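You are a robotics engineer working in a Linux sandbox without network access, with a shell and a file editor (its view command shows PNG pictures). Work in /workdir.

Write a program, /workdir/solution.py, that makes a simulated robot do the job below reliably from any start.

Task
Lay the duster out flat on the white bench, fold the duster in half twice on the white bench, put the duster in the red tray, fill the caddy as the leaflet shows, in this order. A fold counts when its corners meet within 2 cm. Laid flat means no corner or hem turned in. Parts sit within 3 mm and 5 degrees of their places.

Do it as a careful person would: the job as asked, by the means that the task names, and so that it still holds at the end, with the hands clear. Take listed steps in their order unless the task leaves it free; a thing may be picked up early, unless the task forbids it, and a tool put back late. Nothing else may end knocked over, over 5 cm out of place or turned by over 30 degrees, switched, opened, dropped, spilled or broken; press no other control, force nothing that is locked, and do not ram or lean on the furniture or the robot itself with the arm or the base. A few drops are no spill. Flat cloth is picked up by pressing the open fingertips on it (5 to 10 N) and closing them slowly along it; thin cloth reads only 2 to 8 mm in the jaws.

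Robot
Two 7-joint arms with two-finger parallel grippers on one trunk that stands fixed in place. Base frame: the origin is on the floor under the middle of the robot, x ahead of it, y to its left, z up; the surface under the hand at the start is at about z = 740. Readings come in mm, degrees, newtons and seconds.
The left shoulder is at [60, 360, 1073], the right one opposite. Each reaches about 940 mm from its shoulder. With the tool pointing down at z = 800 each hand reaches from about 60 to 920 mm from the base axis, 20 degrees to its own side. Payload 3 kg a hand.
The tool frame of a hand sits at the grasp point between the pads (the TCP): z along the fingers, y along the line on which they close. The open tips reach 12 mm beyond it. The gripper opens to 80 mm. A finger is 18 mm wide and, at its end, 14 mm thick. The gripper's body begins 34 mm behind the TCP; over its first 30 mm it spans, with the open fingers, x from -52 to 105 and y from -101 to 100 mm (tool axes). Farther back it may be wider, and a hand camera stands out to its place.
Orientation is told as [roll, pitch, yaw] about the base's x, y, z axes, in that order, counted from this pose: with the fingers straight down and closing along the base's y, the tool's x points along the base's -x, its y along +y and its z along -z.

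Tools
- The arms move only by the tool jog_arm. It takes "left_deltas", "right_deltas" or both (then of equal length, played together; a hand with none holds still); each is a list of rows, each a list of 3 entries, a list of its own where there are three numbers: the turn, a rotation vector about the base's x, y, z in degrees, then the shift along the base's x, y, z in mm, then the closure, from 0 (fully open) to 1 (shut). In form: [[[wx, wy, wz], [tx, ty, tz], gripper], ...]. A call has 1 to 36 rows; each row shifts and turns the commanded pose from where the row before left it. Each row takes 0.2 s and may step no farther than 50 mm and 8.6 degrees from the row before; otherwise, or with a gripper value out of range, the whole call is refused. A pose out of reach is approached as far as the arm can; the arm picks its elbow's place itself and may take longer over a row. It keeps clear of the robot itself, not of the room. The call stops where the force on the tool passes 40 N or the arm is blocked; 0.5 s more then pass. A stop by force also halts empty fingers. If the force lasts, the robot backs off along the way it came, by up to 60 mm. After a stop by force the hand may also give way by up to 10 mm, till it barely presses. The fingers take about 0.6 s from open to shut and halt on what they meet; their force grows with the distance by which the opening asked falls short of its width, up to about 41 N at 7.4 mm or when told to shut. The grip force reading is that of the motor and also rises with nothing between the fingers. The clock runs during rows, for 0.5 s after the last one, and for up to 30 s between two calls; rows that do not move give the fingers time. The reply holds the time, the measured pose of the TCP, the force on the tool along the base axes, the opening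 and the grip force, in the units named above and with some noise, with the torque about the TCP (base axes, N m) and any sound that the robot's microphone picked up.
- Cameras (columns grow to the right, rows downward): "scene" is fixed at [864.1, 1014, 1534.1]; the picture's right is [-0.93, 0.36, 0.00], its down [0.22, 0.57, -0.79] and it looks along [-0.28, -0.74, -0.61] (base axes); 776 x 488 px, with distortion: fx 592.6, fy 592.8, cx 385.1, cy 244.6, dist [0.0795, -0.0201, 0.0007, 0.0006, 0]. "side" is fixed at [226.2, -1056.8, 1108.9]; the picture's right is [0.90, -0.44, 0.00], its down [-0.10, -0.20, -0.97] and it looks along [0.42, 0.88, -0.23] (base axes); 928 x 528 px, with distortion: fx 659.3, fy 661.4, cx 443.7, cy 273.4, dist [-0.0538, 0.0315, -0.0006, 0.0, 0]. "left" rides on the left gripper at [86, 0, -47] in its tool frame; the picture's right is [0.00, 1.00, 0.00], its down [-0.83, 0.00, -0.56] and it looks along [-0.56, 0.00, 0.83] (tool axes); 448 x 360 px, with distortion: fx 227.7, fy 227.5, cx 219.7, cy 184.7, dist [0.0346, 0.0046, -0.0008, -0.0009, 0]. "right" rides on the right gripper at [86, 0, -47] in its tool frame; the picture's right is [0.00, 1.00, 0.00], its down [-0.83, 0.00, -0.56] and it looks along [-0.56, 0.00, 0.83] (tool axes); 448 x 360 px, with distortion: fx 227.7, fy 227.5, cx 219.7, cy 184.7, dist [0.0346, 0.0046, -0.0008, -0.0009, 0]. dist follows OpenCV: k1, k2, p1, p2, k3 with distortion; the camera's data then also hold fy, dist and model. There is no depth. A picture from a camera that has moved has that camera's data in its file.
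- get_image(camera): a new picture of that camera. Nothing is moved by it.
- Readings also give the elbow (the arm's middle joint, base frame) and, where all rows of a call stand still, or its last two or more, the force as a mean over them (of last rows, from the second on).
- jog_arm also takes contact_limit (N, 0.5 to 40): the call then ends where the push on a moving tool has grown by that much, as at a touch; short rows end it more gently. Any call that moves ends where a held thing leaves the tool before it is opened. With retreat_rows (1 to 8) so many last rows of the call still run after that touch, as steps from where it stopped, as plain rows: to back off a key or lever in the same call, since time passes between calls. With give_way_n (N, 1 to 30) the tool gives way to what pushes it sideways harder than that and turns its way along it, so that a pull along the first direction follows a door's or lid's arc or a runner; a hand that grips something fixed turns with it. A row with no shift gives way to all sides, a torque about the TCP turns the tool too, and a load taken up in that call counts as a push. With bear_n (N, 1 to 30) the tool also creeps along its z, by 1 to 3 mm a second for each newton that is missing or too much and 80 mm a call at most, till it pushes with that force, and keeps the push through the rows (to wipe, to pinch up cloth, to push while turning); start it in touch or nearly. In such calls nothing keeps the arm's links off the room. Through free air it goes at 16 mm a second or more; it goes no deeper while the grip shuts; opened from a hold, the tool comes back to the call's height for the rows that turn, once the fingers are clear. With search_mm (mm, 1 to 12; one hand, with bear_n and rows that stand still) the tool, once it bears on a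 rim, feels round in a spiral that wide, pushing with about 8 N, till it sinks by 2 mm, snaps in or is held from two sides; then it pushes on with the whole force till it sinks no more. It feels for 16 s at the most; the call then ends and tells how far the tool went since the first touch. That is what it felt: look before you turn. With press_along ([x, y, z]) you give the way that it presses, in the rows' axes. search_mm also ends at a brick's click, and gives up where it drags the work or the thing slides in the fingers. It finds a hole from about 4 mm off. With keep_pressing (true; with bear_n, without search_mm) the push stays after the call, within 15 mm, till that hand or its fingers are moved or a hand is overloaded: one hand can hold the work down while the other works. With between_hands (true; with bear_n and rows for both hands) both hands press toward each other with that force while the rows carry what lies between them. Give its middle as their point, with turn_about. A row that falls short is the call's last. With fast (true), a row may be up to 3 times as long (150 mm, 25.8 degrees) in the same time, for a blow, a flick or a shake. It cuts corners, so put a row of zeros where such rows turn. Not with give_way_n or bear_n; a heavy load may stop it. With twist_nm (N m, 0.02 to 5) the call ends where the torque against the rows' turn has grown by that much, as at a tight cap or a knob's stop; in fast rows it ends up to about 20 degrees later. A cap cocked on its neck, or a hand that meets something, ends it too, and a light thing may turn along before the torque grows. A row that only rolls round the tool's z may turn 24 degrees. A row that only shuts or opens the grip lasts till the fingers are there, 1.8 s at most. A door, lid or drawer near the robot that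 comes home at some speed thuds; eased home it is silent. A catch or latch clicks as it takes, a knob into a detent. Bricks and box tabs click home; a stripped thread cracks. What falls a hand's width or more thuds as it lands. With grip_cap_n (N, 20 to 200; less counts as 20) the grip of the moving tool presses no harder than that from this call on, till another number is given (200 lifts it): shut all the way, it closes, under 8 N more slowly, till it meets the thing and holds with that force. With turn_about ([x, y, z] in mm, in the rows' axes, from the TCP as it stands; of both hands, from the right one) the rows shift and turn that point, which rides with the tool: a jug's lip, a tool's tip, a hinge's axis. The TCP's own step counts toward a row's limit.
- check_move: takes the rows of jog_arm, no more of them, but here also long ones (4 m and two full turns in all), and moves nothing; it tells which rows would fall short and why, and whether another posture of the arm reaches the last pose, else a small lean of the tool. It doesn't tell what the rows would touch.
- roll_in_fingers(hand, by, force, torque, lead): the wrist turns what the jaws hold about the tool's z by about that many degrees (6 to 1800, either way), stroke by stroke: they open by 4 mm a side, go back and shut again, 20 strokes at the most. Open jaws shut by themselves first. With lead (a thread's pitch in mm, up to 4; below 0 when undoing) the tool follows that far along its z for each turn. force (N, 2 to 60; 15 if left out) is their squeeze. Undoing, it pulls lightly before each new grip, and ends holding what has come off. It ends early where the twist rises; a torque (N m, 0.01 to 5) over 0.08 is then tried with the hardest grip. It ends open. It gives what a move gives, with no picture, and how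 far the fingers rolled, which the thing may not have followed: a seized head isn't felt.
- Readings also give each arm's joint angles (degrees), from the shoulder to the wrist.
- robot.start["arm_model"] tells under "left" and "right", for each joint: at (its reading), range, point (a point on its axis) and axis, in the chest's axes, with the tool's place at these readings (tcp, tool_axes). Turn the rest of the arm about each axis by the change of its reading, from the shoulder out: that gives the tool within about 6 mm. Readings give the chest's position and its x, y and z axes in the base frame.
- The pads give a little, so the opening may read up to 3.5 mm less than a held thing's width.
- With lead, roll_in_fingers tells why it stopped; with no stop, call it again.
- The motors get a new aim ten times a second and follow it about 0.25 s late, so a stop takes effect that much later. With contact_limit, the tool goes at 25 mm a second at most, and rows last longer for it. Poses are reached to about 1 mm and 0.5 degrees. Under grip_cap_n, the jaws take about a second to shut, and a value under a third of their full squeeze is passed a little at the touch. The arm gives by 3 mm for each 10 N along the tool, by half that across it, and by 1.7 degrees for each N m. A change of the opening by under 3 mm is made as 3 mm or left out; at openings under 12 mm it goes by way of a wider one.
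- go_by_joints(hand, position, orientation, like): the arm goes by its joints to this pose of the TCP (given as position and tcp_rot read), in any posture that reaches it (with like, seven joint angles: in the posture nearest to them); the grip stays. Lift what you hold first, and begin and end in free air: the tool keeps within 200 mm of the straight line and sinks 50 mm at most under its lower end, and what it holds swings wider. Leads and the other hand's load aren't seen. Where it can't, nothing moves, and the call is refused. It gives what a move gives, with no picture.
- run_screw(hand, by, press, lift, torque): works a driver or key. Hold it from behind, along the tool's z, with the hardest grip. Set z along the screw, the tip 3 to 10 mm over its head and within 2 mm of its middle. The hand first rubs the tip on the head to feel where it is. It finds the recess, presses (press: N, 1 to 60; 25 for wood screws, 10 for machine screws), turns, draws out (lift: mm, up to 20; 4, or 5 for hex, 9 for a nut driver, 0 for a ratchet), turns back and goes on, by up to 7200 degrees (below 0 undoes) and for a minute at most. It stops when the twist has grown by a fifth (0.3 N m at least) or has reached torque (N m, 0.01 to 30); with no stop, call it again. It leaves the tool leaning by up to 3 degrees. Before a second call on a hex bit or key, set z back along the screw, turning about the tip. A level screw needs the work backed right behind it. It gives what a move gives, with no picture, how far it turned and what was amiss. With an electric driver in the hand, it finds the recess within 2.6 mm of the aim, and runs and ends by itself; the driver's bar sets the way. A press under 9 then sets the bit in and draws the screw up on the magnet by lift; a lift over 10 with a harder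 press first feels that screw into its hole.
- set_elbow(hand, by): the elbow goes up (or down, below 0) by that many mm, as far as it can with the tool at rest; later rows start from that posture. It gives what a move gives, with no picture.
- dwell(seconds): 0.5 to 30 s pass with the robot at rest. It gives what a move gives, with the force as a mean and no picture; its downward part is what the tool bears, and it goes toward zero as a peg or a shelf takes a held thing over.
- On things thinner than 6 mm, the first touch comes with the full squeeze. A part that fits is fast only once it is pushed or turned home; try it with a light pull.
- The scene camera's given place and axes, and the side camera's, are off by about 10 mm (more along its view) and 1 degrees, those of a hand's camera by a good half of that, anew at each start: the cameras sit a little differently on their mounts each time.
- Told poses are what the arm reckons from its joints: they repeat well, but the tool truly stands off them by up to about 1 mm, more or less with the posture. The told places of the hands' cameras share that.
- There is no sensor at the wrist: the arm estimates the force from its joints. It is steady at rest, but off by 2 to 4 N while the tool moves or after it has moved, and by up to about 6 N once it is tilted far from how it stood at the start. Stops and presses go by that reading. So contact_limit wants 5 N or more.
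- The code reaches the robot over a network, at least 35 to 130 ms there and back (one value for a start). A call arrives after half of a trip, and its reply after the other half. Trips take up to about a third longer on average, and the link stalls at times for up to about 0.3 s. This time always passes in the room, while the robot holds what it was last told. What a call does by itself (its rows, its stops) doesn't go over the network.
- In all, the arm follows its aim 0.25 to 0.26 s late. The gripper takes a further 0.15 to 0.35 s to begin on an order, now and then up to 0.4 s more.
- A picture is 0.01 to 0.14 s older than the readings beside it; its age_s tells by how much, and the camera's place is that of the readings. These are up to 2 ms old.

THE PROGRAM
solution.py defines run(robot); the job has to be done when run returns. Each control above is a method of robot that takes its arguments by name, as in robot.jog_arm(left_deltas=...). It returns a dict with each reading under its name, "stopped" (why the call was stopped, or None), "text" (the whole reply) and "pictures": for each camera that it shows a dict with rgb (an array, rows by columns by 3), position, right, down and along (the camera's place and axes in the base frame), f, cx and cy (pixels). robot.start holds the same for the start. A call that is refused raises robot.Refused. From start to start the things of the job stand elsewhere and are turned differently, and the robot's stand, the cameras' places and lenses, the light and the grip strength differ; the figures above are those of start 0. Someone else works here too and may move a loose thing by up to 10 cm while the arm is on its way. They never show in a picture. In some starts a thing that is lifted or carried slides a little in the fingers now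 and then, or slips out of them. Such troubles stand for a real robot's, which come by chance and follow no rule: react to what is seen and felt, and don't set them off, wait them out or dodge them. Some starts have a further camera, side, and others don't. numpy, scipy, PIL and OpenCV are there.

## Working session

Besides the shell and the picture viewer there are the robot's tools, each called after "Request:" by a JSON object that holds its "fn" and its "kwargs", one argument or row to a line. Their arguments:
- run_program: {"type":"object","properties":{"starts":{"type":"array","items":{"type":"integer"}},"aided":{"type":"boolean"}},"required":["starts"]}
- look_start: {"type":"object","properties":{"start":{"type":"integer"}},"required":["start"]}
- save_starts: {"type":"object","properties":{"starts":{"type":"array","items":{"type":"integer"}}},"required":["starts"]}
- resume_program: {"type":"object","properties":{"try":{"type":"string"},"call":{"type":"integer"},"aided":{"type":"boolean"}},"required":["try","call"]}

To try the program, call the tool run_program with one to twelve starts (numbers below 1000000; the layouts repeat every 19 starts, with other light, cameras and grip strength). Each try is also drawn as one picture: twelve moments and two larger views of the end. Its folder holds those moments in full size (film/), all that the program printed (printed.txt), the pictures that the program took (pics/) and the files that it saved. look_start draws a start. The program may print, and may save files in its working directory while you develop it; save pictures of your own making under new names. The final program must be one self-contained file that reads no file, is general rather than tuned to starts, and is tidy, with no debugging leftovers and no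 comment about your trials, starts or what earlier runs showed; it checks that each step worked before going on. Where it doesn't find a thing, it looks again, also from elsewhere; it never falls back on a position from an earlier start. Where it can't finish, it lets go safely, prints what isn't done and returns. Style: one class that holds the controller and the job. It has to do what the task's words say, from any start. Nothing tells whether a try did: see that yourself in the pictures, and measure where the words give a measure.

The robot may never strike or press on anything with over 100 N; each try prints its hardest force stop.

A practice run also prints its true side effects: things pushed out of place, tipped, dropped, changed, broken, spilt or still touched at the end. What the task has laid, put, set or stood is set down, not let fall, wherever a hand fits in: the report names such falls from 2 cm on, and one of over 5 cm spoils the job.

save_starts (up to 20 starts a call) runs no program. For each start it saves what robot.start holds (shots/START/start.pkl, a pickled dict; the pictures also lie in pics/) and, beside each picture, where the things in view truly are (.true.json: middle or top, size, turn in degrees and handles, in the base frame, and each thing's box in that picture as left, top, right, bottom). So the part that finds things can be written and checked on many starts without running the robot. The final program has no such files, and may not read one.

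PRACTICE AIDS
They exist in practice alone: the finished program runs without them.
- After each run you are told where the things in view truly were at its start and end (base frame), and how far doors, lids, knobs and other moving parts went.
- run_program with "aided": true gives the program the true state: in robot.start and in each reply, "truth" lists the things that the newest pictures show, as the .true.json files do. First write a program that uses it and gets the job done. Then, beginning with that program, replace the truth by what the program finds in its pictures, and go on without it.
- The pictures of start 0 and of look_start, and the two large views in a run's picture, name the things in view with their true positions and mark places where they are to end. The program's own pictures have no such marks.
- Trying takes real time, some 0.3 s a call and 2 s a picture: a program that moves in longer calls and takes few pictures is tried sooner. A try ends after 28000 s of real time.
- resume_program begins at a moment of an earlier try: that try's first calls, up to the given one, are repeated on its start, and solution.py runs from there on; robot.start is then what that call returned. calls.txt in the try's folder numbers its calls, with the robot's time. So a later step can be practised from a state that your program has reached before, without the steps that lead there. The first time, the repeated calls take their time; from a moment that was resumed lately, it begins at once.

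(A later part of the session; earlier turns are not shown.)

```bash
cd /workdir; cat src/e_shape.py; sed -n 1,250p src/f_cloth.py
```

```text
    # ---------------------------------------------------------------- the duster's shape

    def see_duster(self, near, distance=470.0, height=2.0):
        """Looks down on the duster, from elsewhere too if it isn't at `near`, and returns its outline."""
        for hand in HANDS:
            self.unwind(hand)
        others = [np.array([self.near_edge + x, y, 0]) for x, y in ((200, -300), (250, -20), (350, -400), (250, -150))]
        for tries in range(7):
            poses = {'left': REST['left'], 'right': self.aim(at(near, BENCH), -AHEAD, distance)}
            self.move({h: [self.risen(h, 900), poses[h] + (0.0,)] for h in HANDS}, rest=1, fast=True)
            self.view = self.picture('right')
            outline = self.patch(self.view, self.yellow, height)
            if outline is None:
                near, distance = others[tries % len(others)], 520.0
                continue
            low, high = outline.min(0), outline.max(0)
            if tries > 3 or (max(near[0] - low[0], high[0] - near[0]) < 0.52 * distance and gap((low + high) / 2, near) < 130):
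                return outline
            near, distance = np.clip((low + high) / 2, (420, -520, 0), (720, 40, 0)), max(distance, high[0] - low[0] + 40)
        raise GiveUp('the duster was not found on the bench')

    def close_up(self, hand, point, along, inward):
        """The spots, counted along and inward from a point, at which the hand's own camera sees the duster."""
        view, marks = self.picture(hand), np.arange(-24, 30, 0.5)
        grid = np.stack(np.meshgrid(marks, marks), -1)
        pixels = self.project(view, at(point, BENCH + 1) + grid @ np.array([along, inward])).astype(np.float32)
        return grid[cv2.remap(self.yellow(view), pixels, None, cv2.INTER_LINEAR) > 0.5]

    def hem_offset(self, hand, point, inward):
        """How far inward of `point` the duster's edge lies under the hovering hand."""
        spots = self.close_up(hand, point, np.cross(UP, inward), inward)
        return np.median([spots[spots[:, 0] == along, 1].min(initial=30) for along in range(-6, 7)])

    def corner_near(self, hand, point, along, inward):
        """The tip of the corner that lies about at `point`, or that point if none shows there."""
        spots = self.close_up(hand, point, along, inward)
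        tip = spots[np.argmin(spots.sum(1))] if len(spots) else STILL[:2]
        return point + tip @ np.array([along, inward]) * (np.abs(tip).max() < 23)

    @staticmethod
    def spread(outline):
        """The share of the duster's full area that an outline covers."""
        return cv2.contourArea(outline[:, :2].astype(np.float32)) / SIDE ** 2

    @staticmethod
    def depth_in(outline, point):
        return cv2.pointPolygonTest(outline[:, :2].astype(np.float32), (float(point[0]), float(point[1])), True)

    @staticmethod
    def straight(outline, index, way, limit, slack):
        """How far the outline runs straight from a point, in which direction and through where."""
        points = outline[(index + way * np.arange(3, int(limit / 2) + 1)) % len(outline)]
        count = 12
        while count < len(points):
            along = unit(points[count] - points[0])
            if np.abs(np.cross(points[:count] - points[0], along)[:, 2]).max() > slack:
                break
            count += 1
        count = max(12, count - 3)
        along = np.linalg.svd(points[:count] - points[:count].mean(0), full_matrices=False)[2][0]
        return 2.0 * (count + 2), along * np.sign(along @ (points[count - 1] - points[0])), points[:count].mean(0)

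    def corners(self, outline):
        """The outline's pointed places, each with its two edges."""
        back, on = np.roll(outline, 12, 0) - outline, np.roll(outline, -12, 0) - outline
        opening = np.degrees(np.arctan2(np.cross(on, back)[:, 2], (on * back).sum(1))) % 360
        found = []
        for index in np.flatnonzero(opening < 135):
            if opening[index] > opening[(index + np.arange(-10, 11)) % len(outline)].min():
                continue
            (run0, edge0, mean0), (run1, edge1, mean1) = (self.straight(outline, index, way, 110, 5) for way in (-1, 1))
            angle = (heading(edge0) - heading(edge1)) % 360
            tip = outline[index]
            if 30 < angle < 140:
                cross = mean0 + edge0 * np.cross(mean1 - mean0, edge1)[2] / np.cross(edge0, edge1)[2]
                tip = cross if gap(cross, tip) < 9 else tip
            found.append({'index': index, 'tip': tip, 'back': edge0, 'on': edge1, 'angle': angle, 'run': min(run0, run1),
                          'blunt': gap(tip, outline[index])})
        return found

    @staticmethod
    def frame(outline):
        """The four corners, a long side first, of the quadrangle that an outline follows; None if it follows none."""
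        box = np.column_stack([cv2.boxPoints(cv2.minAreaRect(outline[:, :2].astype(np.float32))), np.zeros(4)])
        box = box if np.cross(box[1] - box[0], box[2] - box[1])[2] > 0 else box[::-1]
        for _ in range(2):
            lines = []
            for a, b in zip(box, np.roll(box, -1, 0)):
                run, off = (outline - a) @ unit(b - a), np.cross(unit(b - a), outline - a)[:, 2]
                points = outline[(run > 12) & (run < gap(a, b) - 12) & (np.abs(off) < 25)]
                if len(points) < 20:
                    return None
                lines.append((points.mean(0), np.linalg.svd(points - points.mean(0), full_matrices=False)[2][0]))
            box = np.array([m + e * np.cross(n - m, f)[2] / np.cross(e, f)[2] for (m, e), (n, f) in zip(lines[-1:] + lines[:-1], lines)])
        return box if gap(box[0], box[1]) > gap(box[1], box[2]) else np.roll(box, 1, 0)

    def flaws(self, outline, box, folds):
        """By how much each side of the box is too long, and by how much the outline misses each of its corners."""
        off = np.abs([self.depth_in(box, point) for point in outline])
        apart = np.linalg.norm(outline[:, None] - box, axis=2)
        dents = np.array([max(apart[:, k].min(), off[apart.argmin(1) == k].max(initial=0)) for k in range(4)])
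        return np.linalg.norm(box - np.roll(box, -1, 0), axis=1) - SIZES[folds] * 2, dents

    def creases(self, outline, height):
        """The area of dark lines, cast by turned hems and loose layers, well inside the outline in the latest picture."""
        low, size = outline.min(0)[:2], np.ptp(outline, axis=0).astype(int) + 1
        x, y = np.meshgrid(low[0] + np.arange(size[0]), low[1] + np.arange(size[1]))
        pixels = self.project(self.view, np.stack([x, y, np.full_like(x, BENCH + height)], -1)).astype(np.float32)
        light = np.log(cv2.remap(self.view['soft'][..., :2].sum(2), pixels, None, cv2.INTER_LINEAR, borderMode=cv2.BORDER_REPLICATE))
        inside = cv2.fillPoly(np.zeros(light.shape, np.uint8), [np.rint(outline[:, :2] - low).astype(np.int32)], 1)
        depth = cv2.distanceTransform(np.pad(inside, 1), cv2.DIST_L2, 3)[1:-1, 1:-1]
        weight = (depth > 4).astype(np.float32)
        fine, coarse = (cv2.GaussianBlur(light * weight, (0, 0), s) / (cv2.GaussianBlur(weight, (0, 0), s) + 1e-6) for s in (1.5, 7))
        return int(np.sum((fine - coarse < -0.045) & (depth > 11)))

    # ---------------------------------------------------------------- handling cloth

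    @staticmethod
    def out_for(hand, place, closing):
        """The side for the camera, across the closing line, that leaves the wrist the most play."""
        out = np.cross(UP, unit(closing))
        return -out if out @ ray(heading(place - SHOULDER[hand]) + MID_YAW[hand]) > 0 else out

    def workable(self, hand, place, turn, opening=50):
        return (self.in_range(hand, place, turn) and place[0] > self.near_edge + 8 and place[1] > self.right_edge + 8 and
                self.clearance(at(place, TOUCH), turn, opening, self.skins('tray')) > 12 and
                self.clearance(at(place, TOUCH + 3), turn, opening, posed(TRAY_WALLS, self.things['tray'][1])) > 3)

    def unhindered(self, ways):
        """Whether the hands keep clear of everything that stands on the bench along their (place, turn) marks."""
        standing = self.skins('tray')
        return all(self.clearance(start[0] + (end[0] - start[0]) * share, end[1], 40, standing) > 12
                   for way in ways.values() for start, end in zip(way, way[1:]) for share in (0.33, 0.67, 1))

    @staticmethod
    def descent(spots, opening=50):
        """The ways down to just over each hand's (place, turn, drift)."""
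        return {h: [(at(place + at(turn[:, 0], 0) * 25 * (len(spots) - 1), 885), turn, 1 - opening / 80), (place + (TOUCH + 24) * UP,)]
                for h, (place, turn, _) in spots.items()}

    def press(self, spots, opening, push, insets=None):
        """Brings the fingertips down on the cloth until they bear on it; tells whether they got there.

        A hand with an inset first looks at the edge under it and comes down that far inside it."""
        if not self.move({h: [self.risen(h, 885)] + down for h, down in self.descent(spots, opening).items()}, rest=2, fast=True):
            return False
        places = {h: place for h, (place, _, _) in spots.items()}
        for hand, inset in (insets or {}).items():
            inward = unit(spots[hand][2])
            offset = self.hem_offset(hand, places[hand] - inward * inset, inward)
            self.note('hem', hand, offset, self.probe('hem', places[hand] + inward * np.clip(offset, -10, 10), inward))
            if offset > 25:
                return False
            places[hand] = places[hand] + inward * np.clip(offset, -10, 10)
        wanted = {h: np.clip(self.load(h), -5, 5) + push for h in spots}
        self.move({h: [(place + (TOUCH + z) * UP,) for z in (14, 5, 0, -push / 3)] for h, place in places.items()}, 12, rest=2)
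        for _ in range(4):
            self.note('press', {h: (float(self.place(h)[2]), float(round(self.load(h) - wanted[h], 1))) for h in spots})
            if all(abs(self.load(h) - wanted[h]) < 2.5 for h in spots):
                break
            self.shift({h: UP * np.clip(0.38 * (self.load(h) - wanted[h]), -3, 2.5) for h in spots}, rest=2)
        return True

    def pinch(self, spots, insets=None, singly=(), least=0.8, push=8, opening=50, dip=0.0):
        """Presses the open fingertips on the cloth and gathers it; each tool goes along its drift while it shuts.

        The finger that travels is lower by the angle `dip`. The hands in `singly` have to take one layer only,
        and all at least the width `least`. After a failure the next bite is made to differ."""
        self.fumbles += 1
        if not self.press({h: (place, tipped(turn, -drift, dip), drift) for h, (place, turn, drift) in spots.items()}, opening, push, insets):
            return False
        self.jog({h: [[[0, 0, 0], (drift / 6 * (k < 7)).tolist(), min(1.0, 1 - opening / 80 * (1 - k / 6))] for k in range(1, 10)]
                  for h, (_, _, drift) in spots.items()})
        if max(self.width(h) for h in spots) > 5:
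            self.jaws(dict.fromkeys(spots, 0))
        self.move({h: (self.place(h) + 20 * UP, None, 1.0) for h in spots}, rest=1)
        self.note('pinched', {h: self.width(h) for h in spots}, singly, 'dip', dip)
        thick = any(self.width(h) > ONE_LAYER for h in singly)
        if all(self.width(h) > least for h in spots) and not thick:
            self.fumbles, self.bite = 0, 0
            return True
        self.bite += 3 * (self.bite < 8)
        self.stale += thick
        self.shift({h: -12 * UP for h in spots})
        self.let_go({h: -drift for h, (_, _, drift) in spots.items()}, opening - 6)
        return False

    def smooth(self, corner, outward, depth):
        """Holds the cloth down with one finger, so far inside a corner, while the other sweeps outward over it."""
        opening = min(80.0, depth + 10)
        for veer in (0, 30, -30):
            way = ray(heading(outward) + veer)
            place = corner - way * depth
            spots = {'right': (place, tipped(facing(self.out_for('right', place, way)), way, -2), STILL)}
            if (self.workable('right', place + way * opening / 2, spots['right'][1], opening) and self.in_range('right', *spots['right'][:2]) and
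                    self.reachable(self.descent(spots, 0))):
                self.note('smooth', corner.round(), round(depth), veer)
                if self.press(spots, 0, 6):
                    step = self.turn('right')[:, 1] * np.sign(self.turn('right')[:, 1] @ way) * opening / 16
                    self.jog({'right': [[[0, 0, 0], (step * (1 < k < 10)).tolist(), 1 - opening / 80 * min(1, k / 8)] for k in range(1, 11)]})
                return

    def let_go(self, drifts, opening=44.0):
        self.jog({h: [[[0, 0, 0], (drift / 4 * (k < 5)).tolist(), 1 - opening / 80 * min(1, k / 4)] for k in range(1, 7)]
                  for h, drift in drifts.items()})

    @staticmethod
    def line(left, right):
        """The middle, course and span of the line from the right hand to the left."""
        return (left + right) / 2, 100 + wrap(heading(left - right) - 100), gap(left, right)

    def carriage(self, left, right, stations, lean):
        """The ways that take both hands from these places through (middle, course, span) stations, cloth unstrained."""
        ways, last = {h: [] for h in HANDS}, self.line(left, right)
        for station in stations:
            for share in np.linspace(0, 1, 2 + int(abs(station[1] - last[1]) / 14))[1:]:
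                middle, course, span = (a + (b - a) * share for a, b in zip(last, station))
                for hand, out in zip(HANDS, (ray(course), -ray(course))):
                    ways[hand].append((middle + out * span / 2, facing(out, lean)))
            last = station
        return ways

    def carry(self, stations, lean, step):
        done = self.move(self.carriage(self.place('left'), self.place('right'), stations, lean), step)
        return done and all(self.holds(h) for h in HANDS)

    def can_carry(self, spots, stations, lean):
        ways = self.carriage(spots['left'][0], spots['right'][0], stations, lean)
        return self.reachable({h: down + ways[h] for h, down in self.descent(spots).items()})

    def trail(self, hand, top=1215.0):
        """Lets the duster hang from one hand and draws it over the bench, so that a corner trails."""
        here = self.place(hand)
        if hand == 'right' and gap(self.things['tray'][1], self.parking) < 40:
            start, end, out = self.zone + (-125, 135, 0), np.array([self.zone[0] + 105, self.right_edge + 60, 0]), ray(-50)
        else:
            start, end, out = self.zone + (-110, 60, 0), self.zone + (90, 90, 0), ACROSS if hand == 'left' else -ACROSS
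        aside = at((here[0], min(here[1], self.zone[1] + 10)), max(here[2], 830))
        self.move({hand: [(aside,), (at(start + (40, -60, 0), top - 70), facing(out)), (at(start, top),)]})
        self.move({hand: [(at(start + (end - start) * share, z),) for share, z in ((0.05, top - 40), (0.4, top - 150), (0.88, 830), (1, 772))]}, 42)
        self.let_go({hand: STILL})
        return end

    def set_down(self):
        """Lays the duster on the bench with one hand after a two-handed carry has gone wrong."""
        holder = next((h for h in ('right', 'left') if self.holds(h)), None)
        self.note('set_down', holder)
        for hand in HANDS:
            if hand != holder:
                self.jaws({hand: 50}, 2)
                self.move({hand: [self.risen(hand, 1000), REST[hand]]})
        if holder:
            self.trail(holder, 1130.0)

    # ---------------------------------------------------------------- laying the duster flat

    def draw_out(self, outline, last_hold):
        """Lifts the duster by the tip that lies farthest from `last_hold`; returns where it was let go, or None."""
        middle, holds = outline.mean(0), []
        for index in range(0, len(outline), 3):
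            inward = unit(outline[np.linalg.norm(outline - outline[index], axis=1) < 60].mean(0) - outline[index] +
                          np.cross(UP, outline[(index + 8) % len(outline)] - outline[index - 8]) * 0.2)
            place = outline[index] + inward * (18 if self.fumbles % 2 else 40)
            if self.depth_in(outline, place + inward * 20) > 5:
                tip = outline[index]
                worth = gap(tip, middle) + 0.3 * (middle[1] - tip[1]) if last_hold is None else gap(tip, last_hold)
                holds.append((worth + self.luck.uniform(0, 4 + 25 * self.fumbles), place, facing(self.out_for('right', place, inward)), inward * 25))
        for _, *spot in sorted(holds, key=lambda hold: -hold[0]):
            if self.workable('right', *spot[:2]) and self.reachable(self.descent({'right': spot})):
                self.note('draw_out', spot[0].round())
                return self.trail('right') if self.pinch({'right': spot}) else None
        return None

    def hand_spots(self, ends, inward, leans, opening=50):
        """The ways in which both hands can take hold at the left and right (point, margin, inset) ends of a line."""
        out, choices = unit(ends[0][0] - ends[1][0]), []
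        for hand, (point, margin, inset, *_), way in zip(HANDS, ends, (out, -out)):
            place = point - way * margin + inward * (inset + 25 - opening / 2)
            choices.append([(place, facing(way, lean), inward * opening / 2) for lean in leans if self.workable(hand, place, facing(way, lean), opening)])
        return [dict(zip(HANDS, pair)) for pair in product(choices[0][:3], choices[1][:1] + choices[1][1:][-1:])]

    def inset(self):
        """How far inside a hem the hand takes hold; farther after a miss."""
        return 4.5 + self.bite / 2

    def top_hem(self, outline):
        """The corners of the upper layer's hem, where the duster lies folded once."""
        box = self.frame(outline)
        if box is not None and 0.42 < self.spread(outline) < 0.62 and gap(box[0], box[1]) > SIDE - 40:
            a, b = max(box[:2], box[2:], key=lambda side: side.sum(0) @ self.open_side)
            for margin in (13, 45):
                yield 90 - margin, [(corner, margin + self.bite, 7, True) for corner in (a, b)], ray(heading(b - a) + 90)

    def whole_hems(self, outline):
        """Pairs of square corners that have a whole hem between them, each with its worth."""
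        spread = self.spread(outline)
        corners = [c for c in self.corners(outline) if 62 < c['angle'] < 118 and spread > 0.44]
        for a, b in permutations(corners, 2):
            length, course = gap(a['tip'], b['tip']), heading(b['tip'] - a['tip'])
            between = np.roll(outline, -a['index'], 0)[:(b['index'] - a['index']) % len(outline)]
            skew = abs(wrap(heading(a['on']) - course)), abs(wrap(heading(-b['back']) - course))
            if SIDE - 50 < length < SIDE + 15 and max(skew) < 25 and np.abs(np.cross(ray(course), between - a['tip'])[:, 2]).max() < 32:
                flaws = sum(abs(c['angle'] - 90) / 2 + max(0, 70 - c['run']) / 4 + c['blunt'] for c in (a, b))
                inward = ray(course + 90)
                worth = 58 + 120 * max(0.0, spread - 0.7) - abs(length - SIDE) / 2 - sum(skew) / 2 - flaws + (10 if spread > 0.55 else 90) * (inward[0] - 1)
                for margin in (13, 45):
                    yield worth + self.luck.uniform(0, 14) - margin / 2, [(c['tip'], margin + self.bite, self.inset(), spread < 0.55) for c in (a, b)], inward

    def part_hems(self, outline):
        """Long straight edges that trailed when the duster was last laid; of two layers only one may be taken."""
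        square, pointed = (20, self.inset() + 2, self.spread(outline) < 0.7), (25, 8, False)
        for corner in self.corners(outline):
            for way in (-1, 1):
                run, along, _ = self.straight(outline, corner['index'], way, SIDE + 40, 10)
                inward = np.cross(UP, along * way)
                for length in np.arange(min(run, SIDE), 175 + square[0], -25.0) if inward[0] > 0.2 and run < SIDE + 25 else ():
                    last = corner['tip'] + along * length
                    holds = (pointed if corner['angle'] < 65 else square,
                             square if self.depth_in(outline, last - along * 45 + inward * 75) > 0 else pointed)
                    if square in holds:
                        yield length - 25 * along[1] + self.luck.uniform(0, 15 * self.fumbles), [(corner['tip'],) + holds[0], (last,) + holds[1]], inward

    def flanks(self, outline, head):
        """The head of the drawn-out duster, paired with spots where its sides bulge most."""
        head = outline[np.argmax(outline @ unit(head - outline.mean(0)))]
        axis = unit(outline.mean(0) - head)
        for point in outline[::3]:
            if 250 < gap(point, head) < 335:
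                off = np.cross(axis, point - head)[2]
                inward = np.cross(unit(point - head), UP) * np.sign(off)
                if self.depth_in(outline, point + unit(head - point) * 15 + inward * 35) > 5:
                    yield abs(off) + gap(point, head) / 10, [(head, 40, 0, False), (point, 15, 9, False)], inward

    def far_ends(self, outline):
        """Pairs of spots of the duster that lie far apart."""
        points = outline[::4]
        apart = np.triu(np.linalg.norm(points[:, None] - points[None], axis=2))
        for flat in np.argsort(-apart, axis=None)[:1500:3]:
            a, b = points[flat // len(points)], points[flat % len(points)]
            inside = min(self.depth_in(outline, p + unit(q - p) * 40) for p, q in ((a, b), (b, a)))
            if gap(a, b) > 270 and inside > 7:
                yield gap(a, b) + min(inside, 16), [(a, 40, 0, False), (b, 40, 0, False)], STILL

    def lay_route(self, span, reach):
        """Stations that draw the hanging duster over the bench's near edge and lay it down, and the hands' lean."""
        end = self.zone[0] + reach
        begin = max(end - 430, 265)
        marks = [(begin, 1110), (begin + 25, 1010), (end - 105, 835), (end - 12, 784), (end + 3, 777), (end, TOUCH + 7)]
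        for shift, lean in product((0, 20, -20, 35), (10, 20) if span > 205 else (20,)):
            y = self.zone[1] + shift - max(0.0, span - SIDE + 26) / 2
            way = [(np.array([x, y + span / 2, z]), facing(ACROSS, lean)) for x, z in marks]
            if self.workable('left', way[-1][0] + 8 * AHEAD, way[-1][1]) and self.unhindered({'left': way}):
                break
        else:
            y, lean = self.zone[1] + SIDE / 2 - 13 - max(span, 260) / 2, 20
        return [(np.array([x, y, z]), 90, span) for x, z in marks], lean

    def lay_out(self, holds, kind):
        """Lifts the duster in both hands by the best of these holds and lays it out; tells whether one was tried."""
        checks, reach = 0, 100 if kind == 'ends' else SIDE / 2 - 30
        for worth, ends, inward in sorted(holds, key=lambda hold: -hold[0]):
            ends = ends if 25 < heading(ends[0][0] - ends[1][0]) % 360 < 205 else ends[::-1]
            leans = (10, 0, 20, 26) if gap(ends[0][0], ends[1][0]) - ends[0][1] - ends[1][1] > 205 else (20,)
            choices = self.hand_spots(ends, inward, leans) if worth > 0 and checks < 6 else []
```

```bash
cd /workdir; sed -n 251,520p src/f_cloth.py; cat src/h_main.py
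```

```text
            if not choices:
                continue
            spots = choices[0]
            middle, course, span = self.line(spots['left'][0], spots['right'][0])
            lift = [(at(middle + (self.zone - middle) * 0.4, 900), course, span), (at(self.zone - 60 * AHEAD, 1110), 90, span)]
            route, lean = self.lay_route(span, reach)
            checks += 1
            if not self.can_carry(spots, lift + route[:3] + route[-1:], lean):
                continue
            self.note('DO', kind, round(worth), [(e[0][:2].round().tolist(),) + e[1:3] for e in ends], 'lean', lean)
            singly = [h for h, end in zip(HANDS, ends) if end[3]]
            if self.pinch(spots, {h: end[2] for h, end in zip(HANDS, ends) if end[2]}, singly, dip=-1 if singly else self.scoop):
                if self.carry(lift, lean, 45) and self.carry(*self.lay_route(self.take_up_slack(kind, ends), reach), 32):
                    self.laid(kind, ends)
                    self.let_go({h: 12 * AHEAD for h in HANDS})
                else:
                    self.set_down()
            return True
        return False

    def take_up_slack(self, kind, ends):
        """The span at which the hands lay the duster; unless they hold a whole hem, it is felt out."""
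        left, right = self.place('left'), self.place('right')
        if kind == 'hem':
            return SIDE - 4 - ends[0][1] - ends[1][1]
        pull = unit(left - right) * max(0.0, (400 if kind == 'ends' else SIDE + 5 - ends[0][1] - ends[1][1]) - gap(left, right)) / 2
        if np.linalg.norm(pull) > 3:
            self.shift({'left': pull, 'right': -pull}, step=5, contact_limit=5)
        self.note('stretched', round(gap(self.place('left'), self.place('right'))))
        return gap(self.place('left'), self.place('right')) - (6 if self.now['stopped'] else 0)

    def open_up(self, outline):
        """Makes the one move that best works the duster open; returns where it then lies."""
        spread = self.spread(outline)
        if not self.fumbles:
            self.stale = self.stale + 1 if spread < min(self.widest + 0.04, 0.8) else 0
        self.widest = max(self.widest, spread)
        self.note('spread %.2f' % spread, 'stale', self.stale, 'draws', self.draws, 'fumbles', self.fumbles)
        if self.fumbles > 5:
            tried = False
        elif self.open_side is not None and self.fumbles < 3 and self.lay_out(self.top_hem(outline), 'hem'):
            tried = True
        elif self.draws:
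            long = np.linalg.norm(outline - self.last_hold, axis=1).max() > 390
            tried = (self.draws > 1 or long) and (self.lay_out(self.flanks(outline, self.last_hold), 'ends') or
                                                  self.lay_out(self.far_ends(outline), 'ends'))
        else:
            tried = spread > 0.38 and self.stale < 2 and (self.lay_out(self.whole_hems(outline), 'hem') or
                                                          self.lay_out(self.part_hems(outline), 'edge') or
                                                          self.lay_out(self.far_ends(outline), 'ends'))
        if not tried:
            end = self.draw_out(outline, self.last_hold)
            if end is not None:
                self.last_hold, self.draws, self.widest, self.open_side = end, self.draws + 1, 0.0, None
                return self.zone - 70 * ACROSS
        elif not self.fumbles:
            self.last_hold, self.draws, self.open_side = self.zone + 250 * AHEAD, 0, None
            return self.zone
        return outline.mean(0)

    # ---------------------------------------------------------------- folding and stowing

    @staticmethod
    def side_first(box, way):
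        """The box's corners, counter-clockwise, beginning with the side that faces `way`."""
        return np.roll(box, -np.argmax((box + np.roll(box, -1, 0)) @ way), 0)

    @staticmethod
    def shear(box):
        """By how much the box's first diagonal is longer than its second."""
        return gap(box[0], box[2]) - gap(box[1], box[3])

    def square_up(self, box):
        """Draws the shorter diagonal of the flat duster longer with a fingertip on each of its ends."""
        ends = sorted(box[1::2] if self.shear(box) > 0 else box[::2], key=lambda corner: -corner[1])
        way = unit(ends[0] - ends[1])
        spots = {h: (end - way * side * 32, facing(ACROSS * side, 6), way * side) for h, end, side in zip(HANDS, ends, (1, -1))}
        self.note('square_up', round(self.shear(box)))
        if not (all(self.workable(h, *spots[h][:2], 0) for h in HANDS) and self.reachable(self.descent(spots, 0)) and self.press(spots, 0, 6)):
            return False
        return self.shift({h: out * (abs(self.shear(box)) / 5 + 3.8) for h, (_, _, out) in spots.items()}, step=3, rest=1)

    def slew(self, box, goal, course, period, level=0.0):
        """Presses the open fingertips on the folded duster's middle and slides it, all layers as one, to `goal`, its first side along `course`."""
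        middle, angle = box.mean(0), wrap(course - heading(box[1] - box[0]), period)
        turn = min((facing(ray(heading(box[1] - box[0]) + a)) for a in (90, 270)),
                   key=lambda turn: max(self.wound('right', middle, turn), self.wound('right', goal, spin(angle * UP) @ turn)))
        self.note('slew', middle.round(), goal.round(), round(angle))
        if self.press({'right': (at(middle, level), turn, STILL)}, 80, 8):
            self.jog(self.rows({'right': (at(goal, self.place('right')[2]), spin(angle * UP) @ turn)}, 10, 7)[0])

    @staticmethod
    def arc(start, goal, turn, folds):
        """The marks along which a hand takes its corner over, leaning the way it goes toward the end."""
        way = goal - at(start, 0)
        return [(at(start + way * share, TOUCH + rise), tipped(turn, way, 15 * max(0.0, 2 * share - 1))) for share, rise in ARCS[folds]]

    def fold_plan(self, box, folds):
        """How both hands can lay the far edge on the near one, or None."""
        far_right, far_left, near_left, near_right = self.side_first(box, AHEAD)
        inward, along = unit(near_left + near_right - far_left - far_right), unit(near_left - near_right)
        margin, inset = (13, 11) if folds else (13 + self.bite, self.inset())
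        corners = {'left': (near_left, -along, -inward), 'right': (near_right, along, -inward)}
        aims = {h: along * margin + back * (inset + 22) for h, (_, along, back) in corners.items()}
        for opening in (50, 36):
            for spots in self.hand_spots([(far_left, margin, inset), (far_right, margin, inset)], inward, (10 - 4 * folds, 6 + 4 * folds, 0, 20), opening):
                arcs = {h: self.arc(spots[h][0], corners[h][0] + aims[h], spots[h][1], folds) for h in HANDS}
                if self.unhindered(arcs) and self.reachable({h: down + arcs[h] for h, down in self.descent(spots).items()}):
                    return spots, opening, inset + 25 - opening / 2, corners, aims
        self.note('NOFOLD', folds, box[:, :2].round().tolist())
        return None

    def fold(self, folds, spots, opening, inset, corners, aims):
        """Takes the far corners over; shortly before it lays them down, each hand looks where the corner under it now lies."""
        self.note('FOLDING', folds, 'inset', inset, 'opening', opening, 'lean %.0f' % np.linalg.norm(self.split('left', *spots['left'][:2])[0]))
        if not self.pinch(spots, dict.fromkeys(HANDS, inset), least=(0.8, TWO_LAYERS)[folds], push=8 + 4 * folds, opening=opening, dip=self.dips[folds]):
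            return False
        starts = {h: self.place(h) for h in HANDS}
        self.laid('pinched', None)
        if self.move({h: self.arc(starts[h], corners[h][0] + aims[h], spots[h][1], folds)[:-2] for h in HANDS}, 22, rest=1):
            left, right = (self.corner_near(h, *corners[h]) + aims[h] for h in HANDS)
            self.note('corners', [(g - corners[h][0] - aims[h])[:2].round(1).tolist() for h, g in zip(HANDS, (left, right))], round(gap(left, right) - gap(*starts.values())))
            strain = unit(left - right) * max(0.0, gap(left, right) - gap(*starts.values()) - 1) / 2
            self.move({h: self.arc(starts[h], goal, spots[h][1], folds)[-2:] for h, goal in zip(HANDS, (left - strain, right + strain))}, 18)
        if self.place('right')[2] < TOUCH + 25 and all(self.holds(h) for h in HANDS):
            self.laid('placed', None)
            self.let_go({h: -corners[h][2] * 8 for h in HANDS}, 36)
        else:
            self.set_down()
        return True

    def examine(self, near, folds, level=0.0):
        """Looks at the duster; returns its outline and, if that is about right for so many folds, its corners and their dents."""
        distance, height = VIEWS[folds]
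        outline = self.see_duster(near, distance, height + level)
        box = self.frame(outline)
        if box is None:
            return outline, None, None
        sides, dents = self.flaws(outline, box, folds)
        self.note('sheet', box[:, :2].round().astype(int).tolist(), 'folds', folds, sides.round(), dents.round(1), 'shear', round(self.shear(box)), 'creases', self.creases(outline, height + level))
        return (outline, None, None) if np.abs(sides).max() > 26 or dents.max() > 32 else (outline, box, dents)

    def neat(self, outline, box, folds, level=0.0):
        """Whether the duster, as just seen, lies well with so many folds; its own corners are judged the most strictly."""
        sides, dents = self.flaws(outline, box, folds)
        own = dents[np.argsort(box @ self.open_side)[folds - 3:]] if folds else dents
        return (np.abs(sides).max() < 11 and dents.max() < 13 + level and own.max() < (13, 6, 7.5)[folds] and
                self.creases(outline, VIEWS[folds][1] + level) < (9999, 250, 200 + 50 * level)[folds])

    def smooth_corners(self, box, depths):
        for k, depth in depths.items():
            self.smooth(box[k], unit(box[k] - box[k - 1]) + unit(box[k] - box[k - 3]), depth)

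    def flatten(self, near):
        """Looks at the duster and, if it lies about flat, smooths and squares it; returns its outline and, if it is flat, its corners."""
        outline, box, dents = self.examine(near, 0)
        for rounds in range(3):
            if box is None:
                return outline, None
            rough = {k: np.clip(2 * dent + 28, 48, 78) for k, dent in enumerate(dents) if dent > 6 + 3 * rounds and rounds < 2}
            self.smooth_corners(box, rough)
            if not rough and not (abs(self.shear(box)) > 7 and dents.max() < 13 and self.square_up(box)):
                break
            outline, box, dents = self.examine(box.mean(0), 0)
        return outline, box if box is not None and self.neat(outline, box, 0) else None

    def dress(self, near, folds, way):
        """Smooths the folded duster's corners that lie toward `way`; returns its outline and, if it lies well, its corners."""
        outline, box, _ = self.examine(near, folds)
        if box is not None:
            self.smooth_corners(box, dict.fromkeys(np.argsort(box @ way)[folds - 3:], self.sweep))
            outline, box, _ = self.examine(box.mean(0), folds)
        return outline, box if box is not None and self.neat(outline, box, folds) else None

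    def turn_half(self, outline, box):
        """Slides the halved duster round to where both hands can fold it again, its hems to the left; returns its outline and corners."""
        roomy = np.array([(1, -1, 0), (1, 1, 0), (-1, 1, 0), (-1, -1, 0)]) * (SIDE / 2 + 6, SIDE / 4 + 6, 0)
        goals = [self.zone + (x, SIDE / 4 + y, 0) for x in (0, -15) for y in (0, -25, 20, -50)]
        for goal in goals:
            if goal is goals[-1] or self.fold_plan(goal + roomy, 1):
                self.slew(self.side_first(box, -self.open_side), goal, 0, 360)
                self.open_side = ACROSS
                outline, box, _ = self.examine(goal, 1)
                if box is None or self.fold_plan(box, 1):
                    break
        return outline, box

    def fold_twice(self, outline, box):
        """Folds the flat duster twice, checking each fold; returns its last outline and, if all went well, its corners."""
        for folds in (0, 1):
            for _ in range(4):
                plan = box is not None and self.fold_plan(box, folds)
                if not plan:
                    return outline, None
                self.draws, self.widest = 0, 0.0
                if self.fold(folds, *plan):
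                    break
                outline, box = self.dress(box.mean(0), 1, AHEAD) if folds else self.flatten(box.mean(0))
            else:
                return outline, None
            self.open_side = folds * ACROSS - AHEAD
            outline, box = self.dress(box.mean(0) - SIDE / 4 * AHEAD, folds + 1, self.open_side)
            if box is not None and not folds:
                outline, box = self.turn_half(outline, box)
        return outline, box

    def fold_duster(self, near):
        """Works the duster open and folds it, over and over, until it lies well folded; returns its corners."""
        self.draws, self.widest, self.last_hold, self.open_side = 0, 0.0, None, None
        while self.moves_left:
            self.moves_left -= 1
            outline, box = self.flatten(near)
            if box is not None:
                self.fumbles = self.bite = 0
                outline, box = self.fold_twice(outline, box)
                self.fumbles = self.bite = 0
            if box is not None:
                return box
            near = self.open_up(outline)
        raise GiveUp('the duster could not be laid flat and folded')

    def draw_in(self, packet):
        """Draws the packet by its closed corner over the tray's corner and into the tray; tells whether the hand took hold."""
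        tip = packet[np.argmin(packet @ self.open_side)]
        outward = unit(tip - packet.mean(0))
        place = tip - outward * (20 + self.bite) + 2 * UP
        turn = facing(self.out_for('right', place, outward))
        self.note('draw_in', tip.round())
        if not self.pinch({'right': (place, turn, -outward * 25)}, push=12):
            return False
        tray = self.things['tray'][1]
        way = ray(tray[2] - 42)
        end, turn = at(tray, 0) + ray(tray[2] - 45) * 78, spin(wrap(tray[2] - 39 - heading(outward)) * UP) @ turn
        self.move({'right': [(at(self.place('right') + outward * 25, 850),)] +
                            [(at(end - way * back, z), turn) for back, z in ((265, 850), (125, 850), (35, 798), (0, 774))]}, 20)
        self.let_go({'right': way * 8}, 36)
        return True

    def stow(self, packet):
        """Brings the tray and the packet corner to corner and lays the packet in it; tells whether it lies there well folded."""
        spot = np.array([self.zone[0] + 160, self.parking[1], 0])
        start = spot + (150 + SIDE / 4) * (ACROSS - AHEAD)
        self.slew(packet, start, 0, 90)
        self.slide_tray(spot)
        for _ in range(4):
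            packet = self.examine(start, 2)[1]
            if packet is None or self.draw_in(packet):
                break
        for nudges in range(3):
            tray = self.see_tray()[0]
            outline, packet, _ = self.examine(tray, 2, FLOOR)
            reach = np.abs((outline - at(tray, 0)) @ spin(tray[2] * UP)).max()
            self.note('in tray', round(reach))
            if packet is None or reach > 160:
                return False
            if reach < 114 or nudges == 2:
                return reach < 123 and self.neat(outline, packet, 2, FLOOR)
            self.slew(packet, at(tray, 0), tray[2], 90, FLOOR)

    # ---------------------------------------------------------------- the job

    def plan_bench(self):
        """Chooses where the tray waits, and the zone in which both hands reach all over the flat duster."""
        self.parking = np.array([min(self.near_edge + BENCH_DEPTH - 123, 955), self.right_edge + 147, 0])
        x = min(max(self.near_edge + 185, 520), self.parking[0] - 326)
        in_reach = SHOULDER['left'][1] - math.sqrt(776 ** 2 - (x + SIDE / 2 - 4 - SHOULDER['left'][0]) ** 2) - SIDE / 2 - 23
        self.zone = np.array([x, max(min(self.skins('tray', 'leaflet')[:, 1].min() - 285, -220), self.right_edge + 330, in_reach), 0])
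        self.note('zone', self.zone.round(), 'parking', self.parking.round())

    def put_duster_away(self, heap):
        """Clears room on the bench, then flattens, folds and stows the duster."""
        self.plan_bench()
        self.move({'right': REST['right']})
        self.clear_zone(heap)
        self.move({'left': [self.risen('left', 950), REST['left']]})
        near = heap.mean(0)
        for _ in range(8):
            for _ in range(4):
                if self.tray_home is None or gap(self.things['tray'][1], self.parking) < 40:
                    break
                outline = self.see_duster(near)
                if np.abs(outline - at(self.things['tray'][1], 0)).max(1).min() > 130:
                    break
                self.draw_out(outline, None)
            self.slide_tray(self.parking)
            if self.stow(self.fold_duster(near)):
                return
            near = self.zone
        raise GiveUp('the duster is not folded and in the tray')

    def stand_clear(self):
        """Sets down whatever a hand still holds and takes both hands up and away."""
        for hand in HANDS:
            if self.holds(hand):
                self.move({hand: (at(self.place(hand), TOUCH + 10),)}, 5, contact_limit=6)
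                self.jaws({hand: min(80, self.width(hand) + 30)})
            self.move({hand: self.risen(hand, 980)})
        self.move({h: REST[h] + (0.0,) for h in HANDS})

    def work(self):
        steps = ['lay the duster flat, fold it twice and put it in the tray', 'fill the caddy']
        try:
            heap = self.survey()
            try:
                self.put_duster_away(heap)
                steps.pop(0)
            finally:
                if self.tray_home is not None:
                    self.slide_tray(self.tray_home)
            self.fill_caddy()
            print('The job is done.')
        except (GiveUp, self.robot.Refused) as reason:
            print('Not done: %s (%s).' % ('; '.join(steps), reason))
        self.stand_clear()
```

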